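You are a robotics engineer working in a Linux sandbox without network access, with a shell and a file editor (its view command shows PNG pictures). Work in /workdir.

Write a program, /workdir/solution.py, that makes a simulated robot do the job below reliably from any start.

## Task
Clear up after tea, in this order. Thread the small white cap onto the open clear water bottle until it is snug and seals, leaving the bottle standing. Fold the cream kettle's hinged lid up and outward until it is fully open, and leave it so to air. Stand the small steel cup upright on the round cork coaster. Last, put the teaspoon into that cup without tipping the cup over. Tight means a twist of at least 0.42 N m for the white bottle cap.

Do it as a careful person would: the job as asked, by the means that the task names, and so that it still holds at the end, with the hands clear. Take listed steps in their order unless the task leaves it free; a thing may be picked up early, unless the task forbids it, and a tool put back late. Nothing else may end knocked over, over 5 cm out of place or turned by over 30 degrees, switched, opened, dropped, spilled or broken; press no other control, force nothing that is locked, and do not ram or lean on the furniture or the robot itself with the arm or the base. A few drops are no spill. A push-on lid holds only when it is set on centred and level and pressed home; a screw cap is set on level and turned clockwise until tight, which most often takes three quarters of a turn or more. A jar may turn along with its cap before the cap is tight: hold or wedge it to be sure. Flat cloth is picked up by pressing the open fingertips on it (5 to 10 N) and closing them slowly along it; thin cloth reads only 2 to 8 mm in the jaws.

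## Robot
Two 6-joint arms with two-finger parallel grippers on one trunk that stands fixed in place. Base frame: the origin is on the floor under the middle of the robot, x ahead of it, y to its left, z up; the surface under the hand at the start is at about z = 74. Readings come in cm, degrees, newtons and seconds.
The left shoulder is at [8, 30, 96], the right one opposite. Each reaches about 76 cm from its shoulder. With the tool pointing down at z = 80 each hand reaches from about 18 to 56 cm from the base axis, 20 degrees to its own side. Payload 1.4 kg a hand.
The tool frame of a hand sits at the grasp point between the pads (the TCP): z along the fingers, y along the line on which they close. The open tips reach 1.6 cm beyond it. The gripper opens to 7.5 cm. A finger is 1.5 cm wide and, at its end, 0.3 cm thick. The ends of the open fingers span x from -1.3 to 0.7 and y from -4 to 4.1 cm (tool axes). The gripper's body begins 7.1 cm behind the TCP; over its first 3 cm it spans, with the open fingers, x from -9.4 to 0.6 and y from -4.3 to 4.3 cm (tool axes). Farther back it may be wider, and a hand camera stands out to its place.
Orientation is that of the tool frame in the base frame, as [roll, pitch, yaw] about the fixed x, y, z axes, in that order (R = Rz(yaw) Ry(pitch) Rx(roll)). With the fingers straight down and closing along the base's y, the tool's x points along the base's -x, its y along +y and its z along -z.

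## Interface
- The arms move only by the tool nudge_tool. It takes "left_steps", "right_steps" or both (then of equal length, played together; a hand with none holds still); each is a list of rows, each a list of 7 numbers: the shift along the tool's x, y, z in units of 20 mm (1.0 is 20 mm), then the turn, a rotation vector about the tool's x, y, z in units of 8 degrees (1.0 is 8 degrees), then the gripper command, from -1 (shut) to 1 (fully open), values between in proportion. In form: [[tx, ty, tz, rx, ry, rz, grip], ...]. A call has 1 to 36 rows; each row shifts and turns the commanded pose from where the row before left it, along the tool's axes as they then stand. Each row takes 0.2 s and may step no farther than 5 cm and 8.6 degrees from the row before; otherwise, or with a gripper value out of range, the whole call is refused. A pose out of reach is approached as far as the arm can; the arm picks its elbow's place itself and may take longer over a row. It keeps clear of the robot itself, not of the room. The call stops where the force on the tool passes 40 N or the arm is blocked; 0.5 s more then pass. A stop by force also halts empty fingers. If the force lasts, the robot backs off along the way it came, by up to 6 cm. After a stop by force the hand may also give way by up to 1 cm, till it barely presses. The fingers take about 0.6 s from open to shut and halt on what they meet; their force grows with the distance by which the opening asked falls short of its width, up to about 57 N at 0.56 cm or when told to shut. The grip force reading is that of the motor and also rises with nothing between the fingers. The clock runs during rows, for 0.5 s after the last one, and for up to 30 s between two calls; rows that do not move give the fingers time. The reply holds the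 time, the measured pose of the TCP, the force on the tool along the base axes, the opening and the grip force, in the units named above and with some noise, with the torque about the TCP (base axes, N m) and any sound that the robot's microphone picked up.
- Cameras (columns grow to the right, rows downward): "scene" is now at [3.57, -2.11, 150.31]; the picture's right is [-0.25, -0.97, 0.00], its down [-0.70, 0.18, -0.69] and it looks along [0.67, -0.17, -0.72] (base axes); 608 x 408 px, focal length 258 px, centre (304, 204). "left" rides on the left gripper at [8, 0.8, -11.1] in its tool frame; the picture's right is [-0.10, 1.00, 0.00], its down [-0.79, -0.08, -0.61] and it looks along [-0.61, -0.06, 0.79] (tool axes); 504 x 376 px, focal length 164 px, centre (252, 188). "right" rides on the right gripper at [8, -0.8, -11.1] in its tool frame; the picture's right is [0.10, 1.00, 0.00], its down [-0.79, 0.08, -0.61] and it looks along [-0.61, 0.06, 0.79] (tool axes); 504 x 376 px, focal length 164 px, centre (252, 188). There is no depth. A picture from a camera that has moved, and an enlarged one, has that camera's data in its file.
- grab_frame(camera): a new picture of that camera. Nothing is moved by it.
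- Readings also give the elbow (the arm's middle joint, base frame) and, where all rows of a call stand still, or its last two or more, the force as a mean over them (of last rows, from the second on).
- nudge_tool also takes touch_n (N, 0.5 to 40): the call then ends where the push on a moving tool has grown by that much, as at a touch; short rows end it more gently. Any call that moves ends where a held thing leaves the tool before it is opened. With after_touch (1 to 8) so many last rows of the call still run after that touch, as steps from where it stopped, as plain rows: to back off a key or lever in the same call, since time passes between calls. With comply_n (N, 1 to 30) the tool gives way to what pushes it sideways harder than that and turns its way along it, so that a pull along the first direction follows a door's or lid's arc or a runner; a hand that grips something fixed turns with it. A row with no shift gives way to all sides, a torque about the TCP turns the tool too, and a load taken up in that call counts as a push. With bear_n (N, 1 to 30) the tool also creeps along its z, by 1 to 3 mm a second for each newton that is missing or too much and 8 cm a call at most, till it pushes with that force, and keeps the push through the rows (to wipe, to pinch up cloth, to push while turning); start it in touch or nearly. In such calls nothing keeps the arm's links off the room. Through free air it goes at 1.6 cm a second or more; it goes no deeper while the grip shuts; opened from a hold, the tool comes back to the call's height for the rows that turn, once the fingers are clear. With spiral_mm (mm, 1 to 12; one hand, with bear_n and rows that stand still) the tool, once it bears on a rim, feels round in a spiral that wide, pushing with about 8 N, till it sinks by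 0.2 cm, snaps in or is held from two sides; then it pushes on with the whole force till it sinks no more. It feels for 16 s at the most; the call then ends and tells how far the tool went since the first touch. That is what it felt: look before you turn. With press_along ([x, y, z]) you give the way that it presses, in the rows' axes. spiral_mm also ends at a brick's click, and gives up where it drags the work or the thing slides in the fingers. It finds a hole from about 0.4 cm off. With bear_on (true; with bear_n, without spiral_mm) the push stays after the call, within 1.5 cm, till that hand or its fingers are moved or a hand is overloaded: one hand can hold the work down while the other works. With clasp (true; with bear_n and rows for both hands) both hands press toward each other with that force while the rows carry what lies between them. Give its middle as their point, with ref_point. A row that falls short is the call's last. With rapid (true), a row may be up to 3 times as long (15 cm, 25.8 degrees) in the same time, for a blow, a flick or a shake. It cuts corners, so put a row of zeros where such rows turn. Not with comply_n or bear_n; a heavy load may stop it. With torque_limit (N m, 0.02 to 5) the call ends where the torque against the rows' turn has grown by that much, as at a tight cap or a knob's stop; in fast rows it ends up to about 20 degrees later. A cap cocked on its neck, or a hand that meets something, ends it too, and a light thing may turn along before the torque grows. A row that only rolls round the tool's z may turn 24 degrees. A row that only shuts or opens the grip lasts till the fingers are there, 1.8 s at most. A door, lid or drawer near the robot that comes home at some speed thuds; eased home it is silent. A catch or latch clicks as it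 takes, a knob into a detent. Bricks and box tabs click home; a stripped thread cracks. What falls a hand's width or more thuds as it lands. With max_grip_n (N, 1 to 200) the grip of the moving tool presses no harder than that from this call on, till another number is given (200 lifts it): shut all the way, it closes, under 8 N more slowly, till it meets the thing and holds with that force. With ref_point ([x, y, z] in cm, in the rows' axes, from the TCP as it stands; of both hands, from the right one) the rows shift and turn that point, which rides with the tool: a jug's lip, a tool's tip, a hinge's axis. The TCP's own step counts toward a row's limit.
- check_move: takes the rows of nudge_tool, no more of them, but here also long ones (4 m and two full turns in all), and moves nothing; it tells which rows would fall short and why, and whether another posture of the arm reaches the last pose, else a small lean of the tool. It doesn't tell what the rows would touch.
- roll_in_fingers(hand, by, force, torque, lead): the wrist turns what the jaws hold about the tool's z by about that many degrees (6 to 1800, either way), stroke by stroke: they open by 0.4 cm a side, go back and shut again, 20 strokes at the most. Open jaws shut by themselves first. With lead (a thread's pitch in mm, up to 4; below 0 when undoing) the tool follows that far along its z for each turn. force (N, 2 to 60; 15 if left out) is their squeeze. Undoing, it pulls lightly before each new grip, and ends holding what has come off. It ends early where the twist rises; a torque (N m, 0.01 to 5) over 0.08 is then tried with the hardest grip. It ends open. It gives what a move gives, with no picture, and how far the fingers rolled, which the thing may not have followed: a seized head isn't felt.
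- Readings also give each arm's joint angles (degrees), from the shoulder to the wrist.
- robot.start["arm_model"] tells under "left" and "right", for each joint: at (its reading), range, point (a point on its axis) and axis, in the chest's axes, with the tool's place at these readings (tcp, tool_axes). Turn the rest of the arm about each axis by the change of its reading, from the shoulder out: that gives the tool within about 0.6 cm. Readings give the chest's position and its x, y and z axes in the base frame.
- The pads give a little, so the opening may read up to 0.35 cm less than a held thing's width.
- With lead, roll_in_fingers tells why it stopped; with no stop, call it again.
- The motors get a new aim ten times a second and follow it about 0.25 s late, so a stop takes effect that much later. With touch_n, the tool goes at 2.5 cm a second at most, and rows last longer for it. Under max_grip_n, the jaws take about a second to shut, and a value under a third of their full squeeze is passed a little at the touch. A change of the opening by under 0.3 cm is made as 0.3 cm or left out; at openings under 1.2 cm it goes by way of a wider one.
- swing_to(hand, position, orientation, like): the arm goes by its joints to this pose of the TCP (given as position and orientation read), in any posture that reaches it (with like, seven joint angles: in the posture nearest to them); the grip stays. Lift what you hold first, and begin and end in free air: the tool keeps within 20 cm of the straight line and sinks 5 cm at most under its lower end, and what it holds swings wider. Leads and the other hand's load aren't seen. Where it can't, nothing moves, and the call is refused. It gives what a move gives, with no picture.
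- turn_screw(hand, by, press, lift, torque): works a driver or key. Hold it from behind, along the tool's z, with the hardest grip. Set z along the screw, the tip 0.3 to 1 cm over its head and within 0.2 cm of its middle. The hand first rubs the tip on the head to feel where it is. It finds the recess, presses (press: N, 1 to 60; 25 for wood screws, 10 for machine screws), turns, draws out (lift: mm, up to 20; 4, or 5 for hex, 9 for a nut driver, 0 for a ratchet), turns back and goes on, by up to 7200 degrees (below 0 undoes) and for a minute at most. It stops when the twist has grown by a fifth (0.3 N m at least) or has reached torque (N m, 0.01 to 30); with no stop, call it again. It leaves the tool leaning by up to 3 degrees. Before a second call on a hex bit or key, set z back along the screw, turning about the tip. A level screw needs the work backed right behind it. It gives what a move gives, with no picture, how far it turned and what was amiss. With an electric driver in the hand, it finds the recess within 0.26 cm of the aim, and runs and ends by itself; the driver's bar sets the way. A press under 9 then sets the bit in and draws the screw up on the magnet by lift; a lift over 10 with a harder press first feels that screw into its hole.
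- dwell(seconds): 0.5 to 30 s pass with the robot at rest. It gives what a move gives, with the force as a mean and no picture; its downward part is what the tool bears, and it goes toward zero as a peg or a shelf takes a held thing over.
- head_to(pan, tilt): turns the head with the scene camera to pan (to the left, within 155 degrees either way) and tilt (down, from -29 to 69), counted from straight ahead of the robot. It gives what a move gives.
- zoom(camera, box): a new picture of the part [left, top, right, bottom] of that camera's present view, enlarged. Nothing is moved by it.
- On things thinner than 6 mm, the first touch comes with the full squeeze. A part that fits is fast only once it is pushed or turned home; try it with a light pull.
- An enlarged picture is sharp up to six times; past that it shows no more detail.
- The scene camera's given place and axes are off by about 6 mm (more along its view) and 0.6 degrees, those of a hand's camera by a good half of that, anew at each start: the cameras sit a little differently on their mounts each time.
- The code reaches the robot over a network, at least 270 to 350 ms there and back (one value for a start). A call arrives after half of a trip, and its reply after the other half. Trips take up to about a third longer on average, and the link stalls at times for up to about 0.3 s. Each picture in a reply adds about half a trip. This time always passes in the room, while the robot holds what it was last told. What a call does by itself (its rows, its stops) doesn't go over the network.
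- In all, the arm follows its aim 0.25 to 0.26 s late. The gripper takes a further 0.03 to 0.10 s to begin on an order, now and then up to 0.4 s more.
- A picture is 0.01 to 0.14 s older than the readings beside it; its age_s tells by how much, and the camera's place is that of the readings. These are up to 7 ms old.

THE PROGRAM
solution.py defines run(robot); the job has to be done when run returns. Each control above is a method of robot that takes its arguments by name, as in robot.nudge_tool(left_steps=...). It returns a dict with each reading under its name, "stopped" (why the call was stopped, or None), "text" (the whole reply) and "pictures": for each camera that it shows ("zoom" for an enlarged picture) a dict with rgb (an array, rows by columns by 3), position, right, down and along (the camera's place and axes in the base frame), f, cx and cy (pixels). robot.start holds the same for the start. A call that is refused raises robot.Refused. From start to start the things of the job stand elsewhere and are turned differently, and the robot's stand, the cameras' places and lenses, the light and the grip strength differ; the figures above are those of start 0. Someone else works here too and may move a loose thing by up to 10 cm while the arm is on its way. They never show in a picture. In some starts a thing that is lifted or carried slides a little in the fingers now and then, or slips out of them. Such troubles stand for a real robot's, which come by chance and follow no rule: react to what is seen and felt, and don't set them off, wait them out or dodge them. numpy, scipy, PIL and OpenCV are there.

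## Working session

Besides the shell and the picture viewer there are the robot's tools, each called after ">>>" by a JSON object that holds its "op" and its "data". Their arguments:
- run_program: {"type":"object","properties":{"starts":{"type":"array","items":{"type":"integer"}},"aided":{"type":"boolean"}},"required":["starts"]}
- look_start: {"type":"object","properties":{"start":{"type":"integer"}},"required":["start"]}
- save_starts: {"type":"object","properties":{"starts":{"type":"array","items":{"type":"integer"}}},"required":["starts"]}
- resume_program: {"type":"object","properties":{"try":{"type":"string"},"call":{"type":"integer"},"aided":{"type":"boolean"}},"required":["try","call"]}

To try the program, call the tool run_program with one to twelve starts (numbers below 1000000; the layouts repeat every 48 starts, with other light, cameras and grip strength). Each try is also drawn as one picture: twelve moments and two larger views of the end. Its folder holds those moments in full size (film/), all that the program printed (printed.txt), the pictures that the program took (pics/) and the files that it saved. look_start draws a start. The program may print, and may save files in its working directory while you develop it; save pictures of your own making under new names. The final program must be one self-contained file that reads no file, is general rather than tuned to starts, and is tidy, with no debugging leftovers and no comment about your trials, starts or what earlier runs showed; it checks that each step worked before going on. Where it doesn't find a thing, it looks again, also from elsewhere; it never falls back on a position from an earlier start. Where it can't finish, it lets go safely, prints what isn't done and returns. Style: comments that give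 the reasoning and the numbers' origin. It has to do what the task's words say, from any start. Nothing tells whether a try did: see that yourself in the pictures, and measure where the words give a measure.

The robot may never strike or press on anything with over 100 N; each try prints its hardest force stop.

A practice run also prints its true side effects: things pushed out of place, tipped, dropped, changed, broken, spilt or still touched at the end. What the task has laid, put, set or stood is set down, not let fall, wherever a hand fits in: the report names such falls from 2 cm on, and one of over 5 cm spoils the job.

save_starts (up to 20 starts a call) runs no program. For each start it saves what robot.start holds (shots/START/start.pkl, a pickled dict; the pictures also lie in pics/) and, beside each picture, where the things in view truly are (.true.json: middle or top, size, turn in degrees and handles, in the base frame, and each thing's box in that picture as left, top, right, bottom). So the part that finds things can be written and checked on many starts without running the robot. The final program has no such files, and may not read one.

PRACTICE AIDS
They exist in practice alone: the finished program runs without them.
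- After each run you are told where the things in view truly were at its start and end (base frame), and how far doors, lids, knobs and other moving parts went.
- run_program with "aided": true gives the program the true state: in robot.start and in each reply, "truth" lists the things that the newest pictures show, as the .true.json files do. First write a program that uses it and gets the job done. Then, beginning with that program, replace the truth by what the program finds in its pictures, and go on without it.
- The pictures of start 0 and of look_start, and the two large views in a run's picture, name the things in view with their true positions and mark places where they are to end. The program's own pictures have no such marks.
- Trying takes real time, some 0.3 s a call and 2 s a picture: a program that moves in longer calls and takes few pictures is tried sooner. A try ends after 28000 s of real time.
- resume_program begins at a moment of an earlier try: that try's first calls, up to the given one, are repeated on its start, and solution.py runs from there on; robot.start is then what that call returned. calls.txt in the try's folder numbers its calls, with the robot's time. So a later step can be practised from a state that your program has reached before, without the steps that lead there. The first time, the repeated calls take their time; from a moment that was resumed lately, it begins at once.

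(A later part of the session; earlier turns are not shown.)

```bash
cd /workdir && cat dev/src/50_hand.py dev/src/68_carry.py
```

```text
# ---------------------------------------------------------------------------- one arm

class Setback(Exception):
    """An attempt didn't work; the step looks again and starts over."""


# What parts an arm from its readings: six joint offsets, the shift and tilt of its base, the wrist's
# sag at a level hand, and the shift and turn of its camera. The spreads follow the robot's data.
ERROR_USUAL = np.r_[np.zeros(11), 0.5, np.zeros(6)]
ERROR_SPREAD = np.array([1, 1, 1, 3, 3, 3, 0.8, 0.8, 0.2, 0.8, 0.8, 0.15, 0.3, 0.3, 0.3, 0.35, 0.35, 0.35])
# Measured on the joints: the lag (degrees) at which each begins to move, and its stiffness (N m a degree).
FRICTION = np.array([0.2, 0.6, 0.42, 0.38, 0.27, 0.27])
STIFFNESS = np.array([1.4, 1.4, 1.4, 0.18, 0.18, 0.18])


class Load:
    """A thing in the fingers: its pose in the tool's frame, where it was taken, and how wide it is there."""

    def __init__(self, name, held, home, width):
        self.name, self.held, self.home, self.width = name, held, home, width
        self.shape = SHAPES[name]

    def balls(self):
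        return np.array([[*self.held.at([x, 0, height / 2]), radius] for x, radius, height in self.shape.posts])

    def upright(self, place, heading):
        """The tool's pose, with this heading, that has the thing stand at `place`."""
        tool = self.held.inverse()
        return Pose(place, about(2, heading - heading_of(tool.R))) @ tool


class Arm:
    """Moves one arm in true coordinates, that is, with its calibrated errors taken out."""

    def __init__(self, rig, hand):
        self.rig, self.hand = rig, hand
        self.errors = ERROR_USUAL.copy()
        self.mount = self.read.inverse() @ View(rig.readings["pictures"][hand]).given
        self.sightings = []  # joint angles, rays and table points of each registered picture
        self.command, self.grip = self.read, 1.0
        self.engaged = False  # the fingers are on or round something
        self.load = None
        self.random = np.random.default_rng(0)

    @property
    def read(self):
        angles = self.rig.readings[self.hand + "_orientation"]
        return Pose(self.rig.readings[self.hand + "_position"],
                    Rotation.from_euler("xyz", angles, degrees=True).as_matrix())

    @property
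    def q(self):
        return inverse(self.hand, self.read)

    @property
    def pose(self):
        return self.true_pose(self.q)

    @property
    def gap(self):
        return self.rig.readings[self.hand + "_finger_gap"]

    @property
    def torque(self):
        return self.rig.readings[self.hand + "_ft_torque"]

    def base(self, errors):
        R = turned([errors[9], errors[10], 0])
        return Pose(ARM_BASE[self.hand] + errors[6:9] - R @ ARM_BASE[self.hand], R)

    @staticmethod
    def offsets(q, errors):
        sag = errors[11] * np.sin(np.radians(q[..., 1:4].sum(-1, keepdims=True)))
        return errors[:6] + sag * np.eye(6)[3]

    def true_pose(self, q, errors=None):
        errors = self.errors if errors is None else errors
        return self.base(errors) @ forward(self.hand, q + self.offsets(q, errors))

    def camera(self, q, errors=None):
        errors = self.errors if errors is None else errors
        return self.true_pose(q, errors) @ self.mount.corrected(errors[12:])

    def joints(self, pose):
        """The joint readings at which the tool truly has this pose."""
        q = inverse(self.hand, self.base(self.errors).inverse() @ pose)
        return q - self.offsets(q, self.errors)

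    def slack(self, q):
        """Room to the ends of the joints' ranges, for the motors and for the links alike."""
        return np.minimum(slack(q), slack(q + self.offsets(q, self.errors)))

    def balls(self, q=None, gap=None):
        q = self.q if q is None else q
        middles, radii = arm_balls(self.hand, q + self.offsets(q, self.errors), self.gap if gap is None else gap,
                                   self.load and self.load.balls())
        return self.base(self.errors).at(middles), radii

    def room(self, q, gap=None, but=(), touch=(), other_arm=None):
        """Clearance of the arm at joint angles q from the table, the robot itself and the known things.

        Things named in `but` don't count; those in `touch`, and the "table", don't count for the fingers.
        """
        middles, radii = self.balls(q, gap)
        is_finger = np.arange(len(radii)) < FINGER_COUNT
        gaps = {name: gap_to_posts(middles, thing.posts())
                for name, thing in self.rig.things.items() if name not in but}
        gaps["table"], gaps["trunk"] = middles[..., 2] - TABLE, gap_to_trunk(middles)
        gaps["arm"] = gap_to_balls(middles, *(other_arm or self.rig.arms[OTHER[self.hand]].balls()))
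        return np.min([gap - radii + 3.0 * is_finger * (name in touch) for name, gap in gaps.items()], 0).min(-1)

    def margin(self, poses, **how):
        """How safe true poses are, in cm of room; past 2 degrees left in a joint, 2 more count as 1 cm."""
        q = self.joints(poses)
        return np.minimum(self.room(q, **how), self.slack(q) / 2 - 1)

    def stretch(self, *poses):
        """The cost, like 0 to 2 cm of margin, of a nearly straight arm, which has no reach left for corrections."""
        return 2 * ramp(np.min([self.joints(pose)[..., 2] for pose in poses], 0) - ELBOW_STRAIGHT, 35, 0)

    def follow(self, way, push=None, **options):
        """Takes the joints through the readings `way`, a row each; returns why it was stopped, or None.

        Each joint's command runs ahead of it by its friction, and by what it takes to `push`.
        """
        last, commands = self.q, []
        lead = np.clip(inverse(self.hand, self.command) - last, -FRICTION, FRICTION)
        for q in way:
            lead, last = np.clip(lead + 8 * (q - last), -FRICTION, FRICTION), q
            commands.append(forward(self.hand, q + lead + (0 if push is None else self.give(q, push))))
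        return self.send(commands, **options)

    def send(self, commands, **options):
        """Plays commanded poses as rows; returns why it was stopped, or None."""
        longer = 3 if options.get("rapid") else 1
        path = between_poses([self.command] + commands, 4.7 * longer, 8.2 * longer)
        for first in range(0, len(path) - 1, 36):
            part = path[first:first + 37]
            rows = [[*(a.R.T @ (b.p - a.p) / 2).tolist(), *(turn_of(a.R.T @ b.R) / 8).tolist(), self.grip]
                    for a, b in zip(part, part[1:])]
            reply = self.rig.call("nudge_tool", **{self.hand + "_steps": rows}, **options)
            stopped, self.command = reply["stopped"], part[-1]
            if stopped or "out of reach" in reply["text"]:
                for arm in self.rig.arms.values() if stopped else [self]:  # a stop cuts both arms' commands short
                    arm.rest()
            self.feel_load(stopped)
            if stopped:
                return stopped
        return None

    def rest(self):
        """Makes the command known again, as rows only add to it: a swing to the present pose sets it outright."""
        now = self.rig.call("dwell", seconds=0.5)
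        self.command = self.read
        with suppress(Setback):
            self.rig.call("swing_to", hand=self.hand, position=now[self.hand + "_position"],
                          orientation=now[self.hand + "_orientation"], like=now[self.hand + "_joint angles"])

    def give(self, q, push):
        """How far the joints give under a force (N) and a torque (N m) of the tool, in base axes."""
        here = forward(self.hand, q)
        slopes = np.array([here.error_to(forward(self.hand, q + 0.1 * step)) * 10 for step in np.eye(6)])
        return slopes @ (np.asarray(push) * np.repeat([np.degrees(0.01), 1], 3)) / STIFFNESS

    def pushing(self, q, force):
        """The command that makes the tool, held at joint angles q, push with this force."""
        return forward(self.hand, q + self.give(q, np.r_[force, 0, 0, 0]))

    def slide(self, *poses, step=1.5, turn=5.0, **options):
        """Straight through true poses, by at most `step` cm and `turn` degrees in 0.2 s."""
        path = between_poses([self.pose, *poses], step, turn)
        return self.follow([self.joints(pose) for pose in path[1:]], **options)

    def glide(self, way):
        """Follows a way through free air. There, how the joints lag shows where the command truly lies."""
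        before = way[-2] if len(way) > 1 else self.q
        if self.follow(way) or self.pose.distance(self.true_pose(way[-1])) > 2:
            self.rest()
            raise Setback(f"the {self.hand} hand was held up on its way")
        lead = inverse(self.hand, self.command) - self.q
        moving = (np.abs(way[-1] - before) > 0.3) & (np.abs(self.q - before) > 0.15)
        lead = np.where(moving, (lead + FRICTION * np.sign(way[-1] - before)) / 2, lead)
        self.command = forward(self.hand, self.q + np.clip(lead, -FRICTION - 0.2, FRICTION + 0.2))

    def reach(self, pose, within=0.15, step=1.5):
        """Straight through free air to a true pose.

        The motors scatter by about 1 mm, and by twice that in height, so it may take tries.
        """
        for _ in range(6):
            self.glide([self.joints(on) for on in between_poses([self.pose, pose], step, 5.0)[1:]])
            if np.linalg.norm(self.pose.error_to(pose) * [1, 1, 0.5, 0.08, 0.08, 0.08]) < within:
                return
        self.rest()  # if something holds the hand, the tries have wound up its command

    def jaws(self, gap, squeeze=None):
        """Sets the opening; with `squeeze` (N) the jaws shut and hold with that force."""
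        self.grip = float(np.clip(2 * gap / OPEN - 1, -1, 1))
        options = {} if squeeze is None else {"max_grip_n": squeeze}
        self.rig.call("nudge_tool", **{self.hand + "_steps": [[0.0] * 6 + [self.grip]]}, **options)

    def let_go(self, gap):
        self.slide(self.pose)  # takes the strain out of the joints, which would else fling the thing
        self.jaws(gap)

    def withdraw(self, gap=None):
        """Opens to `gap`, if it is given, and backs off along the fingers till they are clear."""
        self.load = None
        if gap is not None:
            self.let_go(gap)
        self.engaged = False
        self.slide(self.pose.shifted(-7 * self.pose.R[:, 2]), step=1.0)

    def feel_load(self, stopped):
        """Notices a load that has slipped out. Till it is seen again, it is taken to lie below the hand.

        A spoon that has only rolled onto its flat side still keeps the jaws 2 mm apart.
        """
        if self.load and (self.gap < max(self.load.width - 1.0, 0.1) or "left the tool" in (stopped or "")):
            load, self.load = self.load, None
            pose = self.pose @ load.held
            self.rig.things[load.name] = Thing(load.shape, Pose([*pose.p[:2], TABLE], about(2, heading_of(pose.R))))
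            raise Setback(f"the {load.name} slipped out of the fingers")

    def route(self, goal):
        """Joint angles along a clear way to the joint angles `goal`, or None.

        The way is the shortest through a cloud of random postures, whose links are checked only
        as they are needed. It keeps 2.5 cm clear, less near an end that has less.
        """
        ends = np.array([self.q, goal])
        end_room, end_points = self.room(ends), self.true_pose(ends).p

        def clear(q):
            away = np.linalg.norm(self.true_pose(q).p[:, None] - end_points, axis=-1)
            return self.room(q) >= np.minimum(2.5, (end_room - 0.25 + 0.15 * away).min(-1))

        def between(a, b):
            return np.linspace(a, b, int(np.abs(b - a).max() / 2.5) + 2)

        if clear(between(*ends)).all():
            return between(*ends)
        for spread, count in ((1.0, 300), (2.0, 900)):
            share = np.clip(self.random.uniform(-0.3, 1.3, (count, 1)), 0, 1)
            scatter = self.random.normal(0, [12, 16, 16, 16, 10, 15], (count, 6))
            cloud = ends[0] + share * (ends[1] - ends[0]) + spread * scatter * self.random.uniform(0.2, 1, (count, 1))
            tips = self.true_pose(cloud).p
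            # Over the part of the table whose things are known, and not toward the robot's own trunk.
            fit = (self.slack(cloud) > 2) & (tips[:, 0] > 20) & (np.abs(tips[:, 1]) < 45) & clear(cloud)
            nodes = np.vstack([ends, cloud[fit]])
            cost = np.linalg.norm((nodes[:, None] - nodes) * [1, 1, 0.7, 0.5, 0.4, 0.25], axis=-1) ** 1.15
            checked = set()
            for _ in range(400):
                length, before = dijkstra(cost, indices=1, return_predecessors=True)
                if not np.isfinite(length[0]):
                    break
                way = [0]
                while way[-1] != 1:
                    way.append(before[way[-1]])
                legs = list(zip(way, way[1:]))
                blocked = [leg for leg in legs if leg not in checked and not clear(between(*nodes[list(leg)])).all()]
                if not blocked:
                    return np.vstack([between(*nodes[list(leg)]) for leg in legs])
                checked.update(legs)
                for a, b in blocked:
                    cost[a, b] = cost[b, a] = 0
        return None

    def travel(self, pose, step=3.0):
        """Goes to a pose in free air, round whatever is in the way."""
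        way = self.route(self.joints(pose))
        if way is None:
            raise Setback(f"no clear way for the {self.hand} hand")
        path, kept = forward(self.hand, way), [0]
        for k in range(1, len(way) - 1):
            if path[kept[-1]].distance(path[k + 1], per_degree=step / 7) > step:
                kept.append(k)
        self.glide(way[kept[1:] + [len(way) - 1]])
        if self.pose.distance(pose) > 0.4:
            self.reach(pose, within=0.4)

    def park(self):
        """Back and outward, where the arm hides nothing on the table from the head."""
        pose = Pose([27, 38 * SIDE[self.hand], 97], aim(15 * SIDE[self.hand]))
        if self.pose.distance(pose) > 3:
            self.travel(pose)

    def grain_misses(self, errors, ground=None):
        """How far, under these errors, the registered pictures' grain lies from where it belongs."""
        cameras = self.camera(np.array([seen[0] for seen in self.sightings]), errors)
        misses = []
        for k, (_, rays, points) in enumerate(self.sightings):
            points = points if ground is None else ground(points)
            # The angle is what is measured: 1 mm at 20 cm is about what the model leaves over.
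            scale = 0.005 * np.linalg.norm(points - cameras.p[k], axis=1, keepdims=True) + 0.1
            misses.append(((on_table(cameras[k], rays) - points)[:, :2] / scale).ravel())
        return misses

    def refit(self):
        """Fits the errors to all registered pictures; the newest, nearest to the work, counts most."""
        def misses(errors):
            *older, newest = self.grain_misses(errors)
            return np.concatenate(older + [2.5 * newest, (errors - ERROR_USUAL) / ERROR_SPREAD])

        self.errors = least_squares(misses, self.errors, x_scale=ERROR_SPREAD, max_nfev=6).x


# ---------------------------------------------------------------------------- taking and carrying

TIP = np.array([-0.3, 0.0, 1.1])  # the middle of the pads' last centimetre, in tool axes


def best_of(margin, cost, what, least=0.3):
    """The candidate with the best trade of margin (up to 2 cm) against cost."""
    score = np.where(margin > least, np.minimum(margin, 2.0) - cost, -np.inf)
    if not np.isfinite(score.max()):
        raise Setback(f"there is no safe way to {what}")
    return score.argmax()


def pinch(point, heading, lean, bank=0.0):
    """The pose whose fingers straddle `point` and reach down to its height, no lower."""
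    angle = np.radians(lean)
    above = 0.5 * np.cos(angle) + 1.0 * np.abs(np.sin(angle))  # from TIP to the ends' lowest corner
    return placing(TIP, point + np.asarray(above)[..., None] * UP, aim(heading, lean, bank))


def look_again(rig, name, cameras, **how):
    """The move, as a pose, that a thing has made since it was last seen, by the first camera that shows it.

    If it is missed, or has moved by more than a nudge, that calls for a new plan.
    """
    before, has_left = rig.things[name], False
    for camera in cameras:
        if camera != "scene":
            rig.sight(rig.arms[camera])
        now = rig.look(name, camera, **how)
        log("again", name, camera, before.p, now.p, now.fit, now.shown, tr(NAMES[name]))
        has_left = has_left or now.is_gone
        if now.is_there:
            rig.things[name], has_left = now, before.pose.distance(now.pose, per_degree=0.15) > 1.5
            break
    if has_left:
        rig.spot(name, cameras[0])
        raise Setback(f"the {name} isn't where it was")
    return rig.things[name].pose @ before.pose.inverse()


def take(rig, arm, name, grip, gap, widths, squeeze):
    """Picks a thing up from above, watching it on the way down. Held, it keeps the jaws between `widths`."""
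    arm.jaws(gap)
    arm.travel(grip.shifted(6 * UP))
    grip = look_again(rig, name, [arm.hand, "scene"]) @ grip
    arm.reach(grip.shifted(2.6 * UP), within=0.2)  # the fingertips are just above even the cup's rim
    grip = look_again(rig, name, [arm.hand, "scene"]) @ grip
    arm.engaged = True
    arm.reach(grip, step=0.6)
    arm.jaws(0, squeeze)
    if not widths[0] < arm.gap < widths[1]:
        raise Setback(f"the {name} isn't between the fingers")
    home = rig.things.pop(name).pose
    arm.load = Load(name, arm.pose.inverse() @ home, home, arm.gap)
    arm.load.held.p[1] = (grip.inverse() @ home).p[1]  # wherever the hand has got to, the jaws centre what they shut on
    arm.slide(arm.pose.shifted(3 * UP), step=0.8)
    see_load(rig, arm)


def see_load(rig, arm):
    """Sees how the load has slid or swung between the pads, and notes that."""
    load, tool = arm.load, arm.pose
    pose = tool @ load.held
    x, y, z = tool.R.T
    swing = np.r_[np.radians(np.cross(y, pose.p - tool.at(TIP))), y]
    swing *= load.shape is not CAP  # its outline hardly shows a swing, and the neck will level it
    ways = np.array([0.5 * np.r_[x, 0, 0, 0], 0.15 * np.r_[y, 0, 0, 0], 0.5 * np.r_[z, 0, 0, 0], 5 * swing])
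    view = rig.close_up(arm.hand, Thing(load.shape, pose).points(), 2.0)
    fits = [Thing(load.shape, pose.shifted(-drop * UP)).fitted(view, ways, 0.6, any_edge=True) for drop in (0, 0.8)]
    now = fits[1] if fits[1].fit > fits[0].fit + 0.1 else fits[0]
    log("in hand", load.name, arm.gap, [round(f.fit, 2) for f in fits], now.shown, load.held.error_to(tool.inverse() @ now.pose), now.p, tr(NAMES[load.name]))
    if now.fit > 0.75:
        load.held = tool.inverse() @ now.pose


def set_down(rig, arm, place):
    """Lowers the load from just above a place till it stands there, and lets go."""
    load = arm.load
    end = place @ load.held.inverse()
    arm.reach(end.shifted(1.0 * UP))
    arm.slide(end.shifted(-0.4 * UP), step=0.3)  # the soft joints make some 4 N of the 4 mm
    arm.withdraw(min(arm.gap + 2.4, OPEN))
    rig.things[load.name] = Thing(load.shape, place)


def put_back(rig, arm):
    """Sets the load down where it was taken or, if something has come to stand there, near by."""
    load = arm.load
    dx, dy = grid(range(-12, 13, 2), range(-12, 13, 2))
    places = Pose(load.home.p * [1, 1, 0] + np.column_stack([dx, dy, 0 * dx + TABLE]), about(2, 0 * dx) @ load.home.R)
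    posts = [post for thing in rig.things.values() for post in thing.posts()]
    free = np.min([gap_to_posts(places.at([x, 0, 0]), posts) - radius for x, radius, _ in load.shape.posts], 0)
    above = (places @ load.held.inverse()).shifted(3 * UP)
    k = best_of(np.minimum(free, arm.margin(above)), 0.3 * np.hypot(dx, dy), f"put the {load.name} back")
    arm.travel(above[k])
    see_load(rig, arm)
    set_down(rig, arm, places[k])


def clear_hands(rig):
    """Puts back what a hand carries, lets go of what it holds, and parks both arms."""
    for arm in rig.arms.values():
        if arm.load:
            put_back(rig, arm)
        if arm.engaged:
            arm.withdraw(min(arm.gap + 2.4, OPEN))
    for arm in rig.arms.values():
        arm.park()
```

```bash
cd /workdir && cat dev/src/70_bottle.py dev/src/75_kettle.py
```

```text
# ---------------------------------------------------------------------------- step 1: the cap

CAP_LEANS = np.arange(0, 56, 5.0)
CAP_WIDTHS = (4.0, 4.5)  # the opening reads 4.2 on the cap, and less on the bare neck
CAP_GAP = 5.6  # the jaws' opening when they pass round the cap
NECK_SEARCH = [np.zeros(3), *0.45 * level([180, 0, 60, 240, 120, 300]), *0.8 * level([150, 330, 210, 30, 90, 270])]
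CAP_TWIST = 0.72  # N m: the 0.42 that are asked, up to 0.15 of joint friction in the reading, and as much to spare


def on_cap(rig, heading, lean):
    """The left hand's grip on the cap while that is on the neck."""
    return pinch(rig.things["bottle"].p + CAP_SEAT * UP, heading, lean)


def plan_sweeps(rig, holder):
    """For each of CAP_LEANS, the first and last heading of the left hand's widest sweep round the neck."""
    headings = np.arange(120, -150, -5.0)
    lean, heading = grid(CAP_LEANS, headings)
    poses = on_cap(rig, heading, lean)
    margins = [rig.arms["left"].margin(poses.shifted(up * UP), gap=CAP_GAP, but=["bottle", "cap"], other_arm=holder)
               for up in (-0.3, 3.2)]
    sweeps = np.zeros((len(CAP_LEANS), 2))
    for k, free in enumerate((np.minimum(*margins) > 0.5).reshape(len(CAP_LEANS), -1)):
        runs = np.flatnonzero(np.diff(np.r_[0, free, 0])).reshape(-1, 2)
        if len(runs):
            first, end = runs[np.diff(runs).argmax()]
            spare = max(0, end - first - 25) // 2  # 120 degrees are enough
            sweeps[k] = headings[first + spare], headings[end - 1 - spare]
    return sweeps


def plan_cap(rig, holder):
    """The cost of the best way to take the cap and turn it, and that way: heading, lean, first and last heading.

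    The hand keeps its lean from the table to the neck, which keeps the cap level. A sweep has to
    exceed the 20 degrees or so by which the arm winds up against a tight cap.
    """
    heading, lean = grid(range(-120, 121, 10), CAP_LEANS)
    first, last = np.resize(plan_sweeps(rig, holder), (len(lean), 2)).T
    margin = 2.0 * (first - last >= 35)
    cost = 0.015 * lean + 100 / np.maximum(first - last, 1) + 0.002 * np.abs(heading)
    if rig.cap == "off":
        arm, grips = rig.arms["left"], pinch(rig.things["cap"].p + 0.2 * UP, heading, lean)
        cost += 0.4 * arm.stretch(grips)
        for above in (grips, grips.shifted(6 * UP)):
            margin = np.minimum(margin, arm.margin(above, gap=6.5, but=["cap"], touch=["table"], other_arm=holder))
    cost = np.where(margin > 0.3, cost - margin, np.inf)
    return cost.min(), np.column_stack([heading, lean, first, last])[cost.argmin()]


def plan_hold(rig):
    """The right hand's grip on the bottle that leaves the left one the most room, and the left one's way.

    The hand lies nearly level: steeper, its body would meet the bottle. Its camera then hangs
    below it, which keeps the grip high, just under the bottle's shoulder.
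    """
    arm = rig.arms["right"]
    heading, lean, spare = grid(range(-10, 130, 8), (79, 85, 91), (1.0, 1.8))
    height = 10.7 * np.sin(np.radians(lean)) - 11.9 * np.cos(np.radians(lean)) + spare
    grips = placing([-0.3, 0, 0.7], rig.things["bottle"].p + height[:, None] * UP, aim(heading, lean))
    margin = np.minimum.reduce([arm.margin(grips.shifted(-back * level(heading)), gap=OPEN, but=but)
                                for back, but in ((0, ["bottle"]), (3.5, ["bottle"]), (7, []))])
    cost, cap_ways = np.full(len(margin), np.inf), {}
    for k in np.flatnonzero(margin > 0.3):
        cost[k], cap_ways[k] = plan_cap(rig, arm.balls(arm.joints(grips[k]), gap=6.7))
    k = best_of(np.minimum(margin, 1.2), cost, "hold the bottle and cap it")
    log("hold", heading[k], lean[k], height[k].round(1), margin[k].round(2), cost[k].round(2), "cap", cap_ways[k])
    return grips[k], cap_ways[k]


def hold_bottle(rig, grip):
    """Takes the bottle by its body where it stands, so that it can't turn with the cap.

    The open jaws pass it with 3 mm a side. The calibration is less sure than that for a level hand,
    so the last word on the grip is with the hand's own camera.
    """
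    arm, ahead = rig.arms["right"], level(heading_of(grip.R))
    arm.jaws(OPEN)
    arm.travel(grip.shifted(-7 * ahead))
    grip = grip.shifted(look_again(rig, "bottle", ["scene"]).p)
    arm.reach(grip.shifted(-4 * ahead))
    rig.picture("right")
    axes = np.array([ahead, np.cross(UP, ahead), UP])
    ways = np.block([[axes * [[1], [1], [0.7]], 0 * axes], [0 * axes[:2], 1.5 * axes[:2]]])
    seen = max((rig.look("bottle", "right", ways=ways, reach=reach, any_edge=True) for reach in (0.4, 0.8)),
               key=lambda thing: thing.fit)
    log("hand sees bottle", axes @ (seen.pose.at(11 * UP) - rig.things["bottle"].pose.at(11 * UP)), turn_of(seen.pose.R @ rig.things["bottle"].pose.R.T), seen.fit, seen.shown, tr("water bottle"))
    if not seen.is_there and np.linalg.norm(look_again(rig, "bottle", ["scene"]).p) > 0.3:
        raise Setback("the bottle isn't before the fingers")
    if seen.fit > 0.35:  # before a bright wall, one side of the clear bottle may not show
        grip = seen.pose @ rig.things["bottle"].pose.inverse() @ grip
        arm.reach(grip.shifted(-4 * ahead))
    arm.engaged = True
    arm.reach(grip, step=0.6, within=0.35)  # finer corrections would only roll the bottle along a finger
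    arm.jaws(0, squeeze=HARDEST)  # the bottle is stiff, and under 35 N it would roll out at the cap's twist
    if arm.gap < 6.2:
        raise Setback("the bottle isn't between the fingers")
    # The grip shifts and tilts the bottle a little; it is the neck's place that counts from here on.
    now = rig.look("bottle", ways=np.diag([0.5, 0.5, 0, 1.0, 1.0, 0]))
    log("held bottle", rig.things["bottle"].p, now.pose.at([0, 0, BOTTLE_HEIGHT]), now.fit, now.shown, tr("water bottle"))
    if now.is_there and now.fit > 0.8:
        rig.things["bottle"].pose = Pose([*now.pose.at([0, 0, BOTTLE_HEIGHT])[:2], TABLE], np.eye(3))


def feel_onto_neck(arm, mouth, heading):
    """Sets the cap on the neck's mouth and circles it there under 3 N. True if it drops over the neck.

    Twisting it to and fro keeps it from sticking. That has to end soon after the drop, as a twist
    back past the thread's start takes the bottle along.
    """
    def over(height, angle=0.0):
        aside = 0.3 * ramp(angle, 0, 90) * level(angle)
        return arm.load.upright(mouth + aside + height * UP, heading + 12 * (level(1.5 * angle)[0] - 1))

    def has_dropped():
        return arm.pose.at(arm.load.held.p)[2] < mouth[2] - 0.5

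    arm.reach(over(0.5), within=0.15)
    arm.slide(over(-0.2), step=0.3)
    for end in range(60, 481, 60):
        arm.follow([arm.joints(over(-0.2, angle)) for angle in range(end - 45, end + 1, 15)], push=[0, 0, -3, 0, 0, 0])
        log("  ring", end, arm.pose.at(arm.load.held.p) - mouth)
        if has_dropped():
            break
    arm.slide(arm.load.upright(mouth - 1.3 * UP, heading_of(arm.pose.R)), step=0.3)
    log("seat", end, arm.pose.at(arm.load.held.p) - mouth)
    if has_dropped():
        return True
    arm.slide(over(1.3), step=0.6)
    return False


def set_cap_on(rig, heading, lean, first):
    """Brings the cap onto the neck. It has about 1 mm of play, less than the sight's error, so it has to be felt on.

    In circles wider than a few millimetres it only sticks to the rim; so it is lifted and tried a little aside.
    """
    arm, mouth = rig.arms["left"], rig.things["bottle"].p + BOTTLE_HEIGHT * UP
    take(rig, arm, "cap", pinch(rig.things["cap"].p + 0.2 * UP, heading, lean), 6.5, CAP_WIDTHS, squeeze=45)
    arm.travel(arm.load.upright(mouth + 2 * UP, first))
    see_load(rig, arm)
    if not any(feel_onto_neck(arm, mouth + offset, first) for offset in NECK_SEARCH):
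        raise Setback("the cap doesn't go over the neck")
    arm.load, rig.cap, rig.cap_turn = None, "on", 0.0
    rig.things["bottle"].shape = CAPPED_BOTTLE
    arm.let_go(CAP_GAP)


def stroke(rig, lean, start, end):
    """Takes the cap at the heading `start` and turns it toward `end`. Returns the turn, and whether it got tight.

    The twist rises by up to 0.1 N m a degree once the cap is home, and from about 1.1 N m the cap would roll
    out of the fingers. So it is read after each piece of the stroke, and the pieces shrink as it nears its mark.
    """
    arm = rig.arms["left"]

    def sweep(start, end, step):
        return arm.joints(on_cap(rig, np.linspace(start, end, int(abs(end - start) / step) + 2), lean))[1:]

    arm.glide(sweep(heading_of(arm.pose.R), start, 6))
    arm.reach(on_cap(rig, start, lean))
    arm.jaws(0, squeeze=45)
    if arm.gap < CAP_WIDTHS[0]:
        rig.cap = "off"
        raise Setback("the cap isn't on the neck")
    way, heading, twist = np.sign(end - start), start, 0.0
    push = [0, 0, -3, 0, 0, 0] if way < 0 else None  # 3 N help the thread to take
    while (end - heading) * way > 1 and twist < CAP_TWIST + 0.15 * (way > 0):
        piece = way * min(max((CAP_TWIST + 0.2 - twist) / 0.1, 2), abs(end - heading))
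        if arm.follow(sweep(heading, heading + piece, 3), push=push):
            raise Setback("the left hand lost its hold on the cap")
        heading, twist = heading + piece, -way * arm.torque[2]
    turn = abs(wrap(heading_of(arm.pose.R) - start))
    log("stroke", way, turn, twist, arm.pose.p - on_cap(rig, heading_of(arm.pose.R), lean).p, arm.gap, tr("water bottle", "white bottle cap"))
    arm.let_go(CAP_GAP)
    return turn, twist >= CAP_TWIST


def tighten(rig, lean, first, last):
    """Turns the cap clockwise till it is tight. One high twist may be a snag, so the next grip has to meet it, too."""
    was_tight = False
    while rig.cap_turn < 900:
        # A high twist pulls the right hand round toward the sweep's start, so the next grip keeps away from there.
        turn, is_tight = stroke(rig, lean, min(first, last + 60) if was_tight else first, last)
        if is_tight and was_tight and turn < 35:
            return
        rig.cap_turn, was_tight = rig.cap_turn + turn, is_tight
    rig.cap_turn = 0.0
    raise Setback("the cap turns without getting tight")


def cap_bottle(rig):
    """The right hand holds the bottle; the left one sets the cap on and screws it tight."""
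    arm = rig.arms["left"]
    rig.locate("bottle")
    if rig.cap == "off":
        try:
            rig.locate("cap")
        except Setback:
            rig.cap = "on"  # having slipped, it may lie on the neck; the fingers will tell
            raise
    grip, (heading, lean, first, last) = plan_hold(rig)
    hold_bottle(rig, grip)
    if rig.cap == "off":
        set_cap_on(rig, heading, lean, first)
    else:
        arm.jaws(CAP_GAP)
        arm.travel(on_cap(rig, first, lean).shifted(3.2 * UP))
        arm.engaged = True
    # The thread is some 450 degrees long. A cap that jams much sooner may sit cocked, and is started anew.
    tighten(rig, lean, first, last)
    if rig.cap_turn < 400:
        for _ in range(int(rig.cap_turn / (first - last)) + 2):
            stroke(rig, lean, last, first)
        rig.cap_turn = 0.0
        tighten(rig, lean, first, last)
    rig.cap = "tight"
    arm.withdraw()


def is_capped(rig):
    """The cap was felt to be tight, and the bottle is seen standing."""
    return rig.cap == "tight" and rig.locate("bottle").is_there


# ---------------------------------------------------------------------------- step 2: the kettle

LID_OPEN = 82.0
RIM = 19.6  # the height of the spout's rim
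LID_PLATE = np.maximum(ring(5.7, 0, -6.2), [-10.5, -9, 0])  # in the lid's frame: a disc with a straight front edge
LOWER_FACE, TIP_TOP = np.array([0.65, 0, 0.3]), np.array([-0.8, 0, 1.6])  # on the shut fingers, in tool axes


def lid_frame(kettle, angle):
    """The lid's frame, with its origin on the hinge."""
    return kettle.pose @ Pose(HINGE, about(1, angle))


def on_knob(kettle, heading, lean, angle=0.0):
    """The grip on the knob at a lid angle. The knob pivots between the pads, so the hand keeps its lean."""
    lid = lid_frame(kettle, angle)
    return placing([-0.5, 0, 0.3], lid.at(KNOB - HINGE + 0.1 * UP), lid.R @ aim(heading, lean) @ about(1, -angle))


def on_spout(kettle, side, heading, lean):
    """Shut fingers that lie across the rim of the spout's left or right wall, clear of the lid."""
    return kettle.pose @ placing(LOWER_FACE, [-6.9, 1.7 * side, RIM], aim(heading, lean))


def under_lid(kettle, side, heading, lean, depth):
    """Shut fingers that reach in over the rim, `depth` past the lid's front edge."""
    return kettle.pose @ placing(TIP_TOP, [-3.6, 2.6 * side, RIM + 2.3] + depth * level(heading), aim(heading, lean))


def on_underside(kettle, heading, lean, angle):
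    """Shut fingertips on the lid's underside at a lid angle; off its middle line, they would swivel the kettle."""
    return placing(TIP_TOP, lid_frame(kettle, angle).at([-7.0, 0, -1.05]), kettle.pose.R @ aim(heading, lean))


def plan_lid(rig):
    """The hand that works the lid, its helper, and a heading and lean for each of their four parts."""
    kettle = rig.things["kettle"]
    arm = min(rig.arms.values(), key=lambda arm: np.linalg.norm(kettle.p - ARM_BASE[arm.hand]))
    helper, side = rig.arms[OTHER[arm.hand]], SIDE[arm.hand]
    far = (np.full((1, 3), 1e3), np.zeros(1))  # stands for another arm that is out of the way

    def choose(who, what, poses, gap, other_arm, liked, costs, least_lean=58):
        """The best heading (counted toward the hand's inner side) and lean; `costs` are per degree from `liked`."""
        inward, lean = grid(range(-20, 76, 5), range(least_lean, 92, 4))
        heading = -SIDE[who.hand] * inward
        way = poses(heading, lean)
        margin = np.min([who.margin(pose, gap=gap, touch=["kettle"], other_arm=other_arm) for pose in way], 0)
        k = best_of(margin, np.abs(np.column_stack([inward, lean]) - liked) @ costs + who.stretch(*way), what)
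        log(what, who.hand, heading[k], lean[k], margin[k].round(2))
        return heading[k], lean[k]

    def lifting(*how):
        return [on_knob(kettle, *how, angle) for angle in (0, 30)]

    def pressing(*how):
        return [on_spout(kettle, -side, *how)]

    def propping(*how):
        return [under_lid(kettle, -side, *how, depth) for depth in (-2, 2)]

    def pushing(*how):
        return [under_lid(kettle, side, *how, 2)] + [on_underside(kettle, *how, angle) for angle in (50, 90)]

    knob = choose(arm, "take the knob", lifting, 5.0, far, (35, 70), (0.02, 0.03))
    shut, raised = (arm.balls(arm.joints(on_knob(kettle, *knob, angle)), gap=2.3) for angle in (0, 28))
    press = choose(helper, "hold the kettle down", pressing, 0.0, shut, (45, 78), (0.01, 0.02))
    prop = choose(helper, "prop the lid", propping, 0.0, raised, (40, 86), (0.01, 0.03))
    push = choose(arm, "push the lid up", pushing, 0.0, far, (25, 82), (0.01, 0.03), least_lean=78)
    return arm, helper, knob, press, prop, push


def tug_lid(arm, helper, knob, spout):
    """Frees the lid from its catch, which may take more than the kettle weighs: the helper holds the kettle down.

    The arm is a soft spring out here, and a steady pull would fling it up when the catch gives.
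    So it tugs, a little harder each time, and falls back to 3 N. True if the lid came up.
    With the kettle's own 15 N, a press of 17 N outweighs any catch; much more would count as a blocked arm.
    """
    q, helper_q = arm.joints(knob), helper.joints(spout)
    height, press = arm.pose.p[2], 0.0

    def press_with(force):
        steps = int(abs(force - press) / 1.5) + 2
        if helper.send([helper.pushing(helper_q, -f * UP) for f in np.linspace(press, force, steps)[1:]]):
            raise Setback("the kettle can't be held down")
        return force

    for pull in np.arange(6, 33, 2.0):
        press = press_with(min(0.8 * pull, 17.0))
        tug = np.r_[np.linspace(3, pull, 5)[1:], np.linspace(pull, 3, 4)[1:]]
        stopped = arm.send([arm.pushing(q, f * UP) for f in tug], rapid=True)
        log("tug", pull, arm.pose.p[2] - height, arm.gap, stopped)
        if stopped or arm.gap < 1.5:
            raise Setback("the knob slipped from the fingers")
        if arm.pose.p[2] > height + 1.8:
            break
    press_with(0.0)
    helper.slide(spout.shifted(0.8 * UP))
    return arm.pose.p[2] > height + 1.0


def lift_lid(rig, arm, helper, knob, press, prop):
    """Lifts the lid by its knob till the helper's fingers fit under it, and leaves it lying on them."""
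    side = SIDE[arm.hand]
    grip = on_knob(rig.things["kettle"], *knob)
    arm.jaws(5.0)
    arm.travel(grip.shifted(UP - 4 * grip.R[:, 2]))
    look_again(rig, "kettle", ["scene"], ways=SHIFTED)  # the hand hides the handle, which shows the turn
    kettle = rig.things["kettle"]
    grip, spout = on_knob(kettle, *knob), on_spout(kettle, -side, *press)
    arm.engaged = True
    arm.reach(grip, step=0.6, within=0.25)
    arm.jaws(0, squeeze=HARDEST)
    if not 1.7 < arm.gap < 2.8:
        raise Setback("the knob isn't between the fingers")
    helper.jaws(0)
    helper.travel(spout.shifted(1.5 * UP - 4 * spout.R[:, 2]))
    helper.engaged = True
    helper.reach(spout.shifted(0.6 * UP), step=0.6, within=0.25)
    if not tug_lid(arm, helper, grip, spout):
        raise Setback("the kettle's lid doesn't give")
    arm.slide(*[on_knob(kettle, *knob, angle) for angle in (20, 24, 28)], step=0.6)
    helper.reach(under_lid(kettle, -side, *prop, -2.5), within=0.3)
    helper.slide(under_lid(kettle, -side, *prop, 2), step=0.6)
    arm.withdraw(5.0)


def see_lid(rig):
    """The lid's angle, by the dark plate that the head sees above a raised lid's hinge; 0 if there is none."""
    kettle = rig.locate("kettle")
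    view = rig.close_up("scene", kettle.pose.at(lathe((8, 18), (8, 32))))
    angles, turns = grid(range(62, 92, 2), range(-14, 15, 2))  # the work may have turned the kettle a little
    scores = []
    for angle, turn in zip(angles, turns):
        lid = lid_frame(kettle, angle).swung(kettle.p, about(2, turn))
        points, normals = outline(view, [lid.at(LID_PLATE)], 0.3)
        inside, outside = (sample(view.tint[..., 2], view.project(points + way * normals)) for way in (-0.3, 0.3))
        scores.append(ramp(outside - inside, 0, 0.6).mean())
    log("lid", angles[np.argmax(scores)], max(scores), tr("kettle", "kettle lid"))
    return angles[np.argmax(scores)] * (max(scores) > 0.55)  # a raised lid scores about 0.9, a shut one 0.3


def open_kettle(rig):
    """One hand lifts the lid by its knob, the other props it, and the first pushes it up from below.

    The hand can't follow the knob all the way: it ends up behind the lid, out of reach. Short of
    about 70 degrees the lid would fall shut again.
    """
    rig.spot("kettle")
    is_shut = see_lid(rig) == 0
    arm, helper, knob, press, prop, push = plan_lid(rig)
    if is_shut:
        lift_lid(rig, arm, helper, knob, press, prop)
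    kettle, side = rig.things["kettle"], SIDE[arm.hand]
    arm.jaws(0)
    (arm.reach if is_shut else arm.travel)(under_lid(kettle, side, *push, -3.5))
    arm.engaged = True
    arm.slide(under_lid(kettle, side, *push, 2), step=0.6)
    if is_shut:
        helper.withdraw()
    kettle.shape = OPEN_KETTLE
    # The 5 degrees past the lid's stop are taken up by the soft joints.
    arm.slide(*[on_underside(kettle, *push, angle) for angle in np.linspace(40, LID_OPEN + 5, 12)], step=0.6)
    arm.withdraw()


def is_open(rig):
    seen_open = see_lid(rig) >= LID_OPEN - 6  # the sight is good to some 3 degrees
    rig.things["kettle"].shape = OPEN_KETTLE if seen_open else KETTLE
    return seen_open
```

```bash
cd /workdir && cat dev/src/80_cup.py dev/src/85_run.py dev/src/90_debug.py dev/build.sh dev/sum.sh dev/t64.py dev/t18.py
```

```text
# ---------------------------------------------------------------------------- step 3: the cup

WALL_RADIUS, WALL_FLARE = 3.55, 5.0  # of the cup's wall, 2 cm under its rim
THIN = (0.25, 1.3)  # the opening reads 0.5 to 0.75 on the cup's wall and on the spoon's handle


def on_wall(place, heading, lean, side):
    """The grip on the left or right wall of a cup that stands at `place`; the jaws don't span the whole cup.

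    They reach 2.2 cm down the wall. So that the cup doesn't swing round, the middle of all that touches it
    has to lie at its side: that is 0.6 cm before the ends of upright pads, and 0.4 cm behind those of leaning ones.
    """
    aside = WALL_RADIUS * side[:, None] * level(heading + 90)
    ahead = (ramp(lean, 0, 30) - 0.6)[:, None] * level(heading)
    return pinch(place + aside + ahead + (CUP_HEIGHT - 2.2) * UP, heading, lean, -side * WALL_FLARE)


def plan_cup(rig):
    """The arm and its grip on the cup, and the turn to give the cup on its way to the coaster."""
    cup, goal = rig.things["cup"].p, rig.things["coaster"].p + COASTER_HEIGHT * UP
    heading, lean, side, turn = grid(range(-120, 121, 15), range(0, 46, 5), (-1, 1), range(-90, 91, 15))
    grips, ends = on_wall(cup, heading, lean, side), on_wall(goal, heading + turn, lean, side)
    arms = list(rig.arms.values())
    margin = np.array([np.min([arm.margin(poses.shifted(up * UP), gap=3.0, but=["cup"])
                               for poses in (grips, ends) for up in (0, 6)], 0) for arm in arms])
    cost = np.array([arm.stretch(grips, ends) for arm in arms]) + 0.03 * lean + 0.003 * (np.abs(turn) + np.abs(heading))
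    which, k = np.unravel_index(best_of(margin, cost, "take the cup to the coaster"), margin.shape)
    log("cup plan", arms[which].hand, heading[k], lean[k], side[k], turn[k], margin[which, k])
    return arms[which], grips[k], turn[k]


def stand_cup(rig):
    """Carries the cup by its wall, a few centimetres over the table, and sets it on the coaster's middle."""
    has_spoon = is_in_cup(rig)  # if the cup is pushed off later on, the handle is in the way and rides along
    arm, grip, turn = plan_cup(rig)
    take(rig, arm, "cup", grip, 3.0, THIN, squeeze=25)
    if has_spoon:
        del rig.things["spoon"]
    goal = Pose(rig.things["coaster"].p + COASTER_HEIGHT * UP, about(2, turn) @ arm.load.home.R)
    arm.travel((goal @ arm.load.held.inverse()).shifted(3 * UP))
    goal = goal.shifted(look_again(rig, "coaster", [arm.hand, "scene"]).p)
    see_load(rig, arm)
    set_down(rig, arm, goal)
    rig.spot("cup", arm.hand)


def is_on_coaster(rig):
    """The cup's rim is seen level, and its foot (3.1 in radius) lies well within the coaster (5.0)."""
    return np.linalg.norm((rig.locate("cup").p - rig.locate("coaster").p)[:2]) < 1.5


# ---------------------------------------------------------------------------- step 4: the spoon

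SPOON_GRIP, SPOON_TIP = np.array([-3.2, 0, 0.1]), np.array([7.0, 0, 1.2])
SPOON_SLOPE = 44.0  # a little steeper than it comes to rest, from the bottom's corner over the rim
# At rest it slopes by 40 degrees, and only its handle shows. The origin is under the middle of the cup.
SPOON_AT_REST = placing([0, 0, 0.7], [-2.95, 0, 4.85], about(1, 40))
SPOON_HANDLE = [SPOON.pieces[0], mirrored([-4, 0.42, 0.6], [-0.8, 0.32, 0.9])]
LEANING_SPOON = Shape("other", [SPOON_AT_REST.at(piece) for piece in SPOON_HANDLE],
                      [(-5.0, 1.5, 7.5), (-7.5, 1.5, 9.6)], is_round=False, any_edge=True)


def in_cup(cup, heading):
    """The spoon in the cup, bowl first, 1 cm short of resting there.

    It must not touch while it is held: by its edges, it would snap round in the pads and kick the cup.
    """
    return placing(SPOON_TIP, cup.p + 2.0 * level(heading) + 1.4 * UP, about(2, heading) @ about(1, SPOON_SLOPE))


def plan_spoon(rig):
    """The arm and its grip across the spoon's handle, and the heading that the spoon gets in the cup."""
    spoon, cup = rig.locate("spoon"), rig.things["cup"]
    about_face, lean, heading = grid((0, 180), range(-40, 46, 5), range(-180, 180, 15))
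    on_handle = pinch(SPOON_GRIP, about_face, lean)
    grips, ends = spoon.pose @ on_handle, in_cup(cup, heading) @ on_handle
    arms = list(rig.arms.values())
    margin = np.array([np.min([arm.margin(poses.shifted(up * UP), gap=3.0, but=["spoon"], touch=["table", touched])
                               for poses, touched in ((grips, "coaster"), (ends, "cup")) for up in (0, 6)], 0)
                       for arm in arms])
    cost = np.array([arm.stretch(grips, ends) + 0.003 * np.abs(arm.joints(grips) - arm.joints(ends)).max(-1)
                     for arm in arms]) + 0.03 * np.abs(lean)
    which, k = np.unravel_index(best_of(margin, cost, "take the spoon to the cup"), margin.shape)
    log("spoon plan", arms[which].hand, about_face[k], lean[k], heading[k], margin[which, k])
    return arms[which], grips[k], heading[k]


def put_spoon(rig):
    """Lowers the spoon over the middle of the cup and lays it against the rim, so that it has no way to fall."""
    arm, grip, heading = plan_spoon(rig)
    take(rig, arm, "spoon", grip, 3.0, THIN, squeeze=25)
    back = 2 * UP - 1.5 * level(heading)
    arm.travel((in_cup(rig.things["cup"], heading) @ arm.load.held.inverse()).shifted(back + 4 * UP))
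    look_again(rig, "cup", [arm.hand, "scene"])
    see_load(rig, arm)
    end = in_cup(rig.things["cup"], heading) @ arm.load.held.inverse()
    arm.reach(end.shifted(back), step=0.8, within=0.2)
    arm.slide(end, step=0.3)
    arm.withdraw(2.5)
    rig.things["spoon"] = Thing(LEANING_SPOON, Pose(rig.things["cup"].p, about(2, heading)))


def is_in_cup(rig):
    """The spoon's handle is seen leaning out over the cup's rim, on whichever side."""
    cup, spoon = rig.locate("cup"), rig.things.get("spoon")
    if rig.is_known("spoon") and spoon.shape is SPOON and spoon.shown > 0.8:
        return False
    view = rig.close_up("scene", cup.pose.at(lathe((9, 4), (9, 11))))

    def score(handle):
        points, normals = outline(view, handle.pieces(), 0.25)
        return handle.fit * sample(view.colours["other"], view.project(points - 0.25 * normals)).mean()

    guesses = [Thing(LEANING_SPOON, Pose(cup.p, about(2, heading))) for heading in range(0, 360, 5)]
    handle = max((guess.fitted(view, np.diag([0.8, 0.8, 0.3, 3, 3, 10]), 0.6) for guess in guesses), key=score)
    log("handle", bearing(handle.pose.R[:, 0]), score(handle), handle.shown, tr("teaspoon"))
    is_seen = score(handle) > 0.83  # a handle scores about 0.95, other edges up to 0.75
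    if is_seen:
        rig.things["spoon"] = handle
    elif spoon and spoon.shape is LEANING_SPOON:
        del rig.things["spoon"]
    return is_seen


# ---------------------------------------------------------------------------- the job

Step = namedtuple("Step", "name do holds")
STEPS = (Step("screw the cap onto the bottle", cap_bottle, is_capped),
         Step("open the kettle's lid", open_kettle, is_open),
         Step("stand the cup on the coaster", stand_cup, is_on_coaster),
         Step("put the spoon into the cup", put_spoon, is_in_cup))
ROUNDS = 16  # one for each step, one for the last check, and the rest for setbacks


def get_bearings(rig):
    """Calibrates and finds all things, as they are in the way of the steps that don't need them."""
    rig.calibrate()
    for name in SHAPES:
        with suppress(Setback):
            rig.locate(name)


def recover(rig):
    """Lets what may have fallen come to rest, and sees what has changed before the arms move."""
    rig.call("dwell", seconds=1.0)
    rig.survey()


def give_up(rig):
    """Clears the hands. A load that can't be put back is lowered till it meets something."""
    with suppress(Setback):
        clear_hands(rig)
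    for arm in rig.arms.values():
        with suppress(Setback):
            if arm.load:
                arm.slide(arm.pose.shifted((TABLE - arm.pose.p[2]) * UP), step=0.5, touch_n=10)
            if arm.engaged:
                arm.withdraw(min(arm.gap + 2.4, OPEN))


def run(robot):
    """In each round the hands are cleared, the steps are checked in order, and the first that doesn't hold is done."""
    rig = Rig(robot)
    to_do, troubled = STEPS, False
    for rounds_left in reversed(range(ROUNDS)):
        try:
            if not rig.things:
                get_bearings(rig)
            elif troubled:
                recover(rig)
            troubled = False
            clear_hands(rig)
            rig.survey()
            to_do = list(STEPS)
            while to_do and to_do[0].holds(rig):
                to_do.pop(0)
            if not to_do:
                print("All is done.")
                return
            if rounds_left:
                log("STEP", to_do[0].name)
                to_do[0].do(rig)
        except Setback as setback:
            print(f"Setback: {setback}.")
            log("SETBACK", setback)
            troubled = True
    give_up(rig)
    print(f"Not done: {'; '.join(step.name for step in to_do)}.")

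# ---- dev only
import pickle as _pk, time as _time
_LOG = open('log.txt', 'w'); _REC = []; _TRUTH = {}; _STATE = {'n': 0, 'rig': None}
np.set_printoptions(suppress=True, linewidth=170, precision=2)
def log(*a): print(*[round(float(x), 2) if isinstance(x, (float, np.floating)) else x for x in a], file=_LOG, flush=True)
_call, _picture, _init = Rig.call, Rig.picture, Rig.__init__
def _dinit(self, robot):
    _STATE['rig'] = self
    for t in robot.start.get('truth', []): _TRUTH[t['name']] = t
    _init(self, robot)
def _dcall(self, name, **k):
    r = _call(self, name, **k); _STATE['n'] += 1
    for t in r.get('truth', []): _TRUTH[t['name']] = t
    if 'left_position' in r:
        for h in ('left', 'right'):
            if h + '_steps' in k or k.get('hand') == h:
                extra = '|'.join(l for l in r['text'].split('\n') if not l.startswith(('left_', 'right_', 'chest', 'head', 'time', 'left joints', 'right joints')))
                P = self.arms[h].pose
                log(f"  #{_STATE['n']} {r['time_s']} {h[0]} n={len(k.get(h + '_steps', []))}", P.p, 'F', r[h + '_force'], 'T', r[h + '_ft_torque'], 'g', r[h + '_finger_gap'], r[h + '_finger_force'], {a: b for a, b in k.items() if not a.endswith('_steps')} or '', extra[:330])
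    return r
def _dpicture(self, camera, box=None):
    v = _picture(self, camera, box)
    import sys
    fr = sys._getframe(1); names = []
    while fr and len(names) < 6: names.append(fr.f_code.co_name); fr = fr.f_back
    _close()
    _REC.append(dict(n=_STATE['n'], cam=camera, view=v, by=names, truth=dict(_TRUTH), zoom=box is not None,
                     arms={h: (a.pose.p, a.pose.R, a.gap, a.q) for h, a in self.arms.items()}))
    return v
def _close():
    if _REC and 'view' in _REC[-1]:
        d = _REC[-1]; v = d.pop('view')
        d.update(f=v.f, centre=v.centre, pose=(v.pose.p, v.pose.R), given=(v.given.p, v.given.R), wood=v.wood_tint, seen=cv2.imencode('.png', np.uint8(v.seen))[1])
Rig.call, Rig.picture, Rig.__init__ = _dcall, _dpicture, _dinit
_fitted=Thing.fitted
def _dfitted(self,v,*a,**k):
    t=_fitted(self,v,*a,**k); d=_REC[-1]
    if d.get('view') is v and t.fit > d.get('fit', -1) + 0.1:
        p,n,o,_=t.edges(v,0.25,k.get('any_edge',False) or t.shape.any_edge); d['draw']=(v.project(p),v.project((p+n*o[:,None])[o<9])); d['note']=f'{t.fit:.2f} {t.shown:.2f}'; d['thing']=(t.p,t.pose.R); d['fit']=t.fit; d['guess']=(self.p,self.pose.R)
        d['name']=[n for n,s in SHAPES.items() if s is t.shape or (n=='kettle' and t.shape in (OPEN_KETTLE,KETTLE)) or (n=='spoon' and t.shape is LEANING_SPOON) or (n=='bottle' and t.shape is CAPPED_BOTTLE)][0]
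    return t
Thing.fitted=_dfitted
def dump():
    _close(); rig = _STATE['rig']
    _pk.dump(dict(rec=_REC, errors={h: a.errors for h, a in rig.arms.items()}, head=rig.head_error, chart=rig.chart and [np.float16(c) for c in rig.chart]), open('rec.pkl', 'wb'))
def tr(*names): return ' '.join(f"{n}:{_TRUTH[n]['centre']} y{_TRUTH[n].get('yaw')} t{_TRUTH[n].get('tilt')}" for n in names if n in _TRUTH)
NAMES={'kettle':'kettle','bottle':'water bottle','coaster':'coaster','cup':'steel cup','spoon':'teaspoon','cap':'white bottle cap'}
_run = run
def run(robot):
    try: _run(robot)
    finally: dump()
#!/bin/bash
# build.sh final | build.sh extra.py...
cd /workdir
if [ "$1" = final ]; then cat dev/src/[0-8]*.py | grep -v '^ *log(' | grep -v '# dev$' > solution.py; else cat dev/src/*.py "$@" > solution.py; fi
python3 -m py_compile solution.py && wc -l solution.py
#!/bin/bash
# sum.sh RUNPREFIX : one compact block per start
for d in /workdir/runs/$1*; do f=$d/log.txt; echo "== $(basename $d)"
grep -h "^hold\|^cap \|^hand sees\|^seat" $f | sed 's/water bottle:.*//' | tr '\n' '|' | tr -s ' '; echo
grep -h "^stroke" $f | awk '{printf "%s/%s ", $3*-$2, $4}'; grep -h "^tug" $f | tail -1 | cut -c1-30 | tr '\n' ' '; grep -h "^lid" $f | awk '{printf "L%s/%s ", $2, $3}'; echo
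grep -h "^SETBACK\|plan " $f | tr '\n' '|' | cut -c1-700; echo
done
exec(open('/workdir/dev/fake.py').read())
F=np.array([[0.3,0,1.6],[0.3,0.3,1.6],[-1.0,0,1.6],[-5.3,0,-5.0],[0.6,0,-7.0],[0.6,3.2,-6.5],[0.6,3.2,-8.5],[-5.3,0,-8.5]])
rng=np.random.default_rng(0); W=rng.dirichlet(np.ones(len(F))*0.12,3000); P=W@F
def pts(pose,gap):
    f=P+[0,gap/2,0]; return pose.at(np.vstack([f,f*[1,-1,1]]))
from scipy.spatial import cKDTree
def clear(k,side,knob,press): return cKDTree(pts(on_knob(k,*knob),2.25)).query(pts(on_spout(k,-side,*press).shifted(0.6*UP),0))[0].min()
OUT=[]
def log(*a): OUT.append(a)
if __name__=='__main__':
  for s in range(36):
    rig=fake(s); OUT.clear(); rig.things.pop('cap')
    arm,helper,knob,press,prop,push=plan_lid(rig); k=rig.things['kettle']; sd=SIDE[arm.hand]
    print(s,k.p[:2],arm.hand,np.array(knob),np.array(press),OUT[1][-1],'clear %.2f'%clear(k,sd,knob,press),'| knob+10: %.2f'%clear(k,sd,(knob[0]-10*sd,knob[1]),press),'lean-8: %.2f'%clear(k,sd,(knob[0],knob[1]-8),press),np.array(prop),OUT[2][-1])
"""all plans offline; argv[1] = number of random moves (0: layouts as they are)"""
exec(open('/workdir/dev/fake.py').read())
OUT=[]
def log(*a): OUT.append(' '.join(str(round(float(x),1)) if isinstance(x,(float,np.floating)) else str(x) for x in a))
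def plans(rig):
    grip,w=plan_hold(rig)
    rig.things.pop('cap'); plan_lid(rig); rig.things['kettle'].shape=OPEN_KETTLE
    plan_cup(rig); rig.things['cup']=Thing(CUP,Pose(rig.things['coaster'].p+0.6*UP,np.eye(3))); plan_spoon(rig)
if __name__=='__main__':
  for s in range(36):
    rig=fake(s); OUT.clear(); t=time.time()
    try: plans(rig); print(s,OUT[0],'| lid',[o.split()[-1] for o in OUT[1:5]],'|',OUT[5][9:],'|',OUT[6][11:],round(time.time()-t,1))
    except Setback as e: print(s,e,OUT)
```

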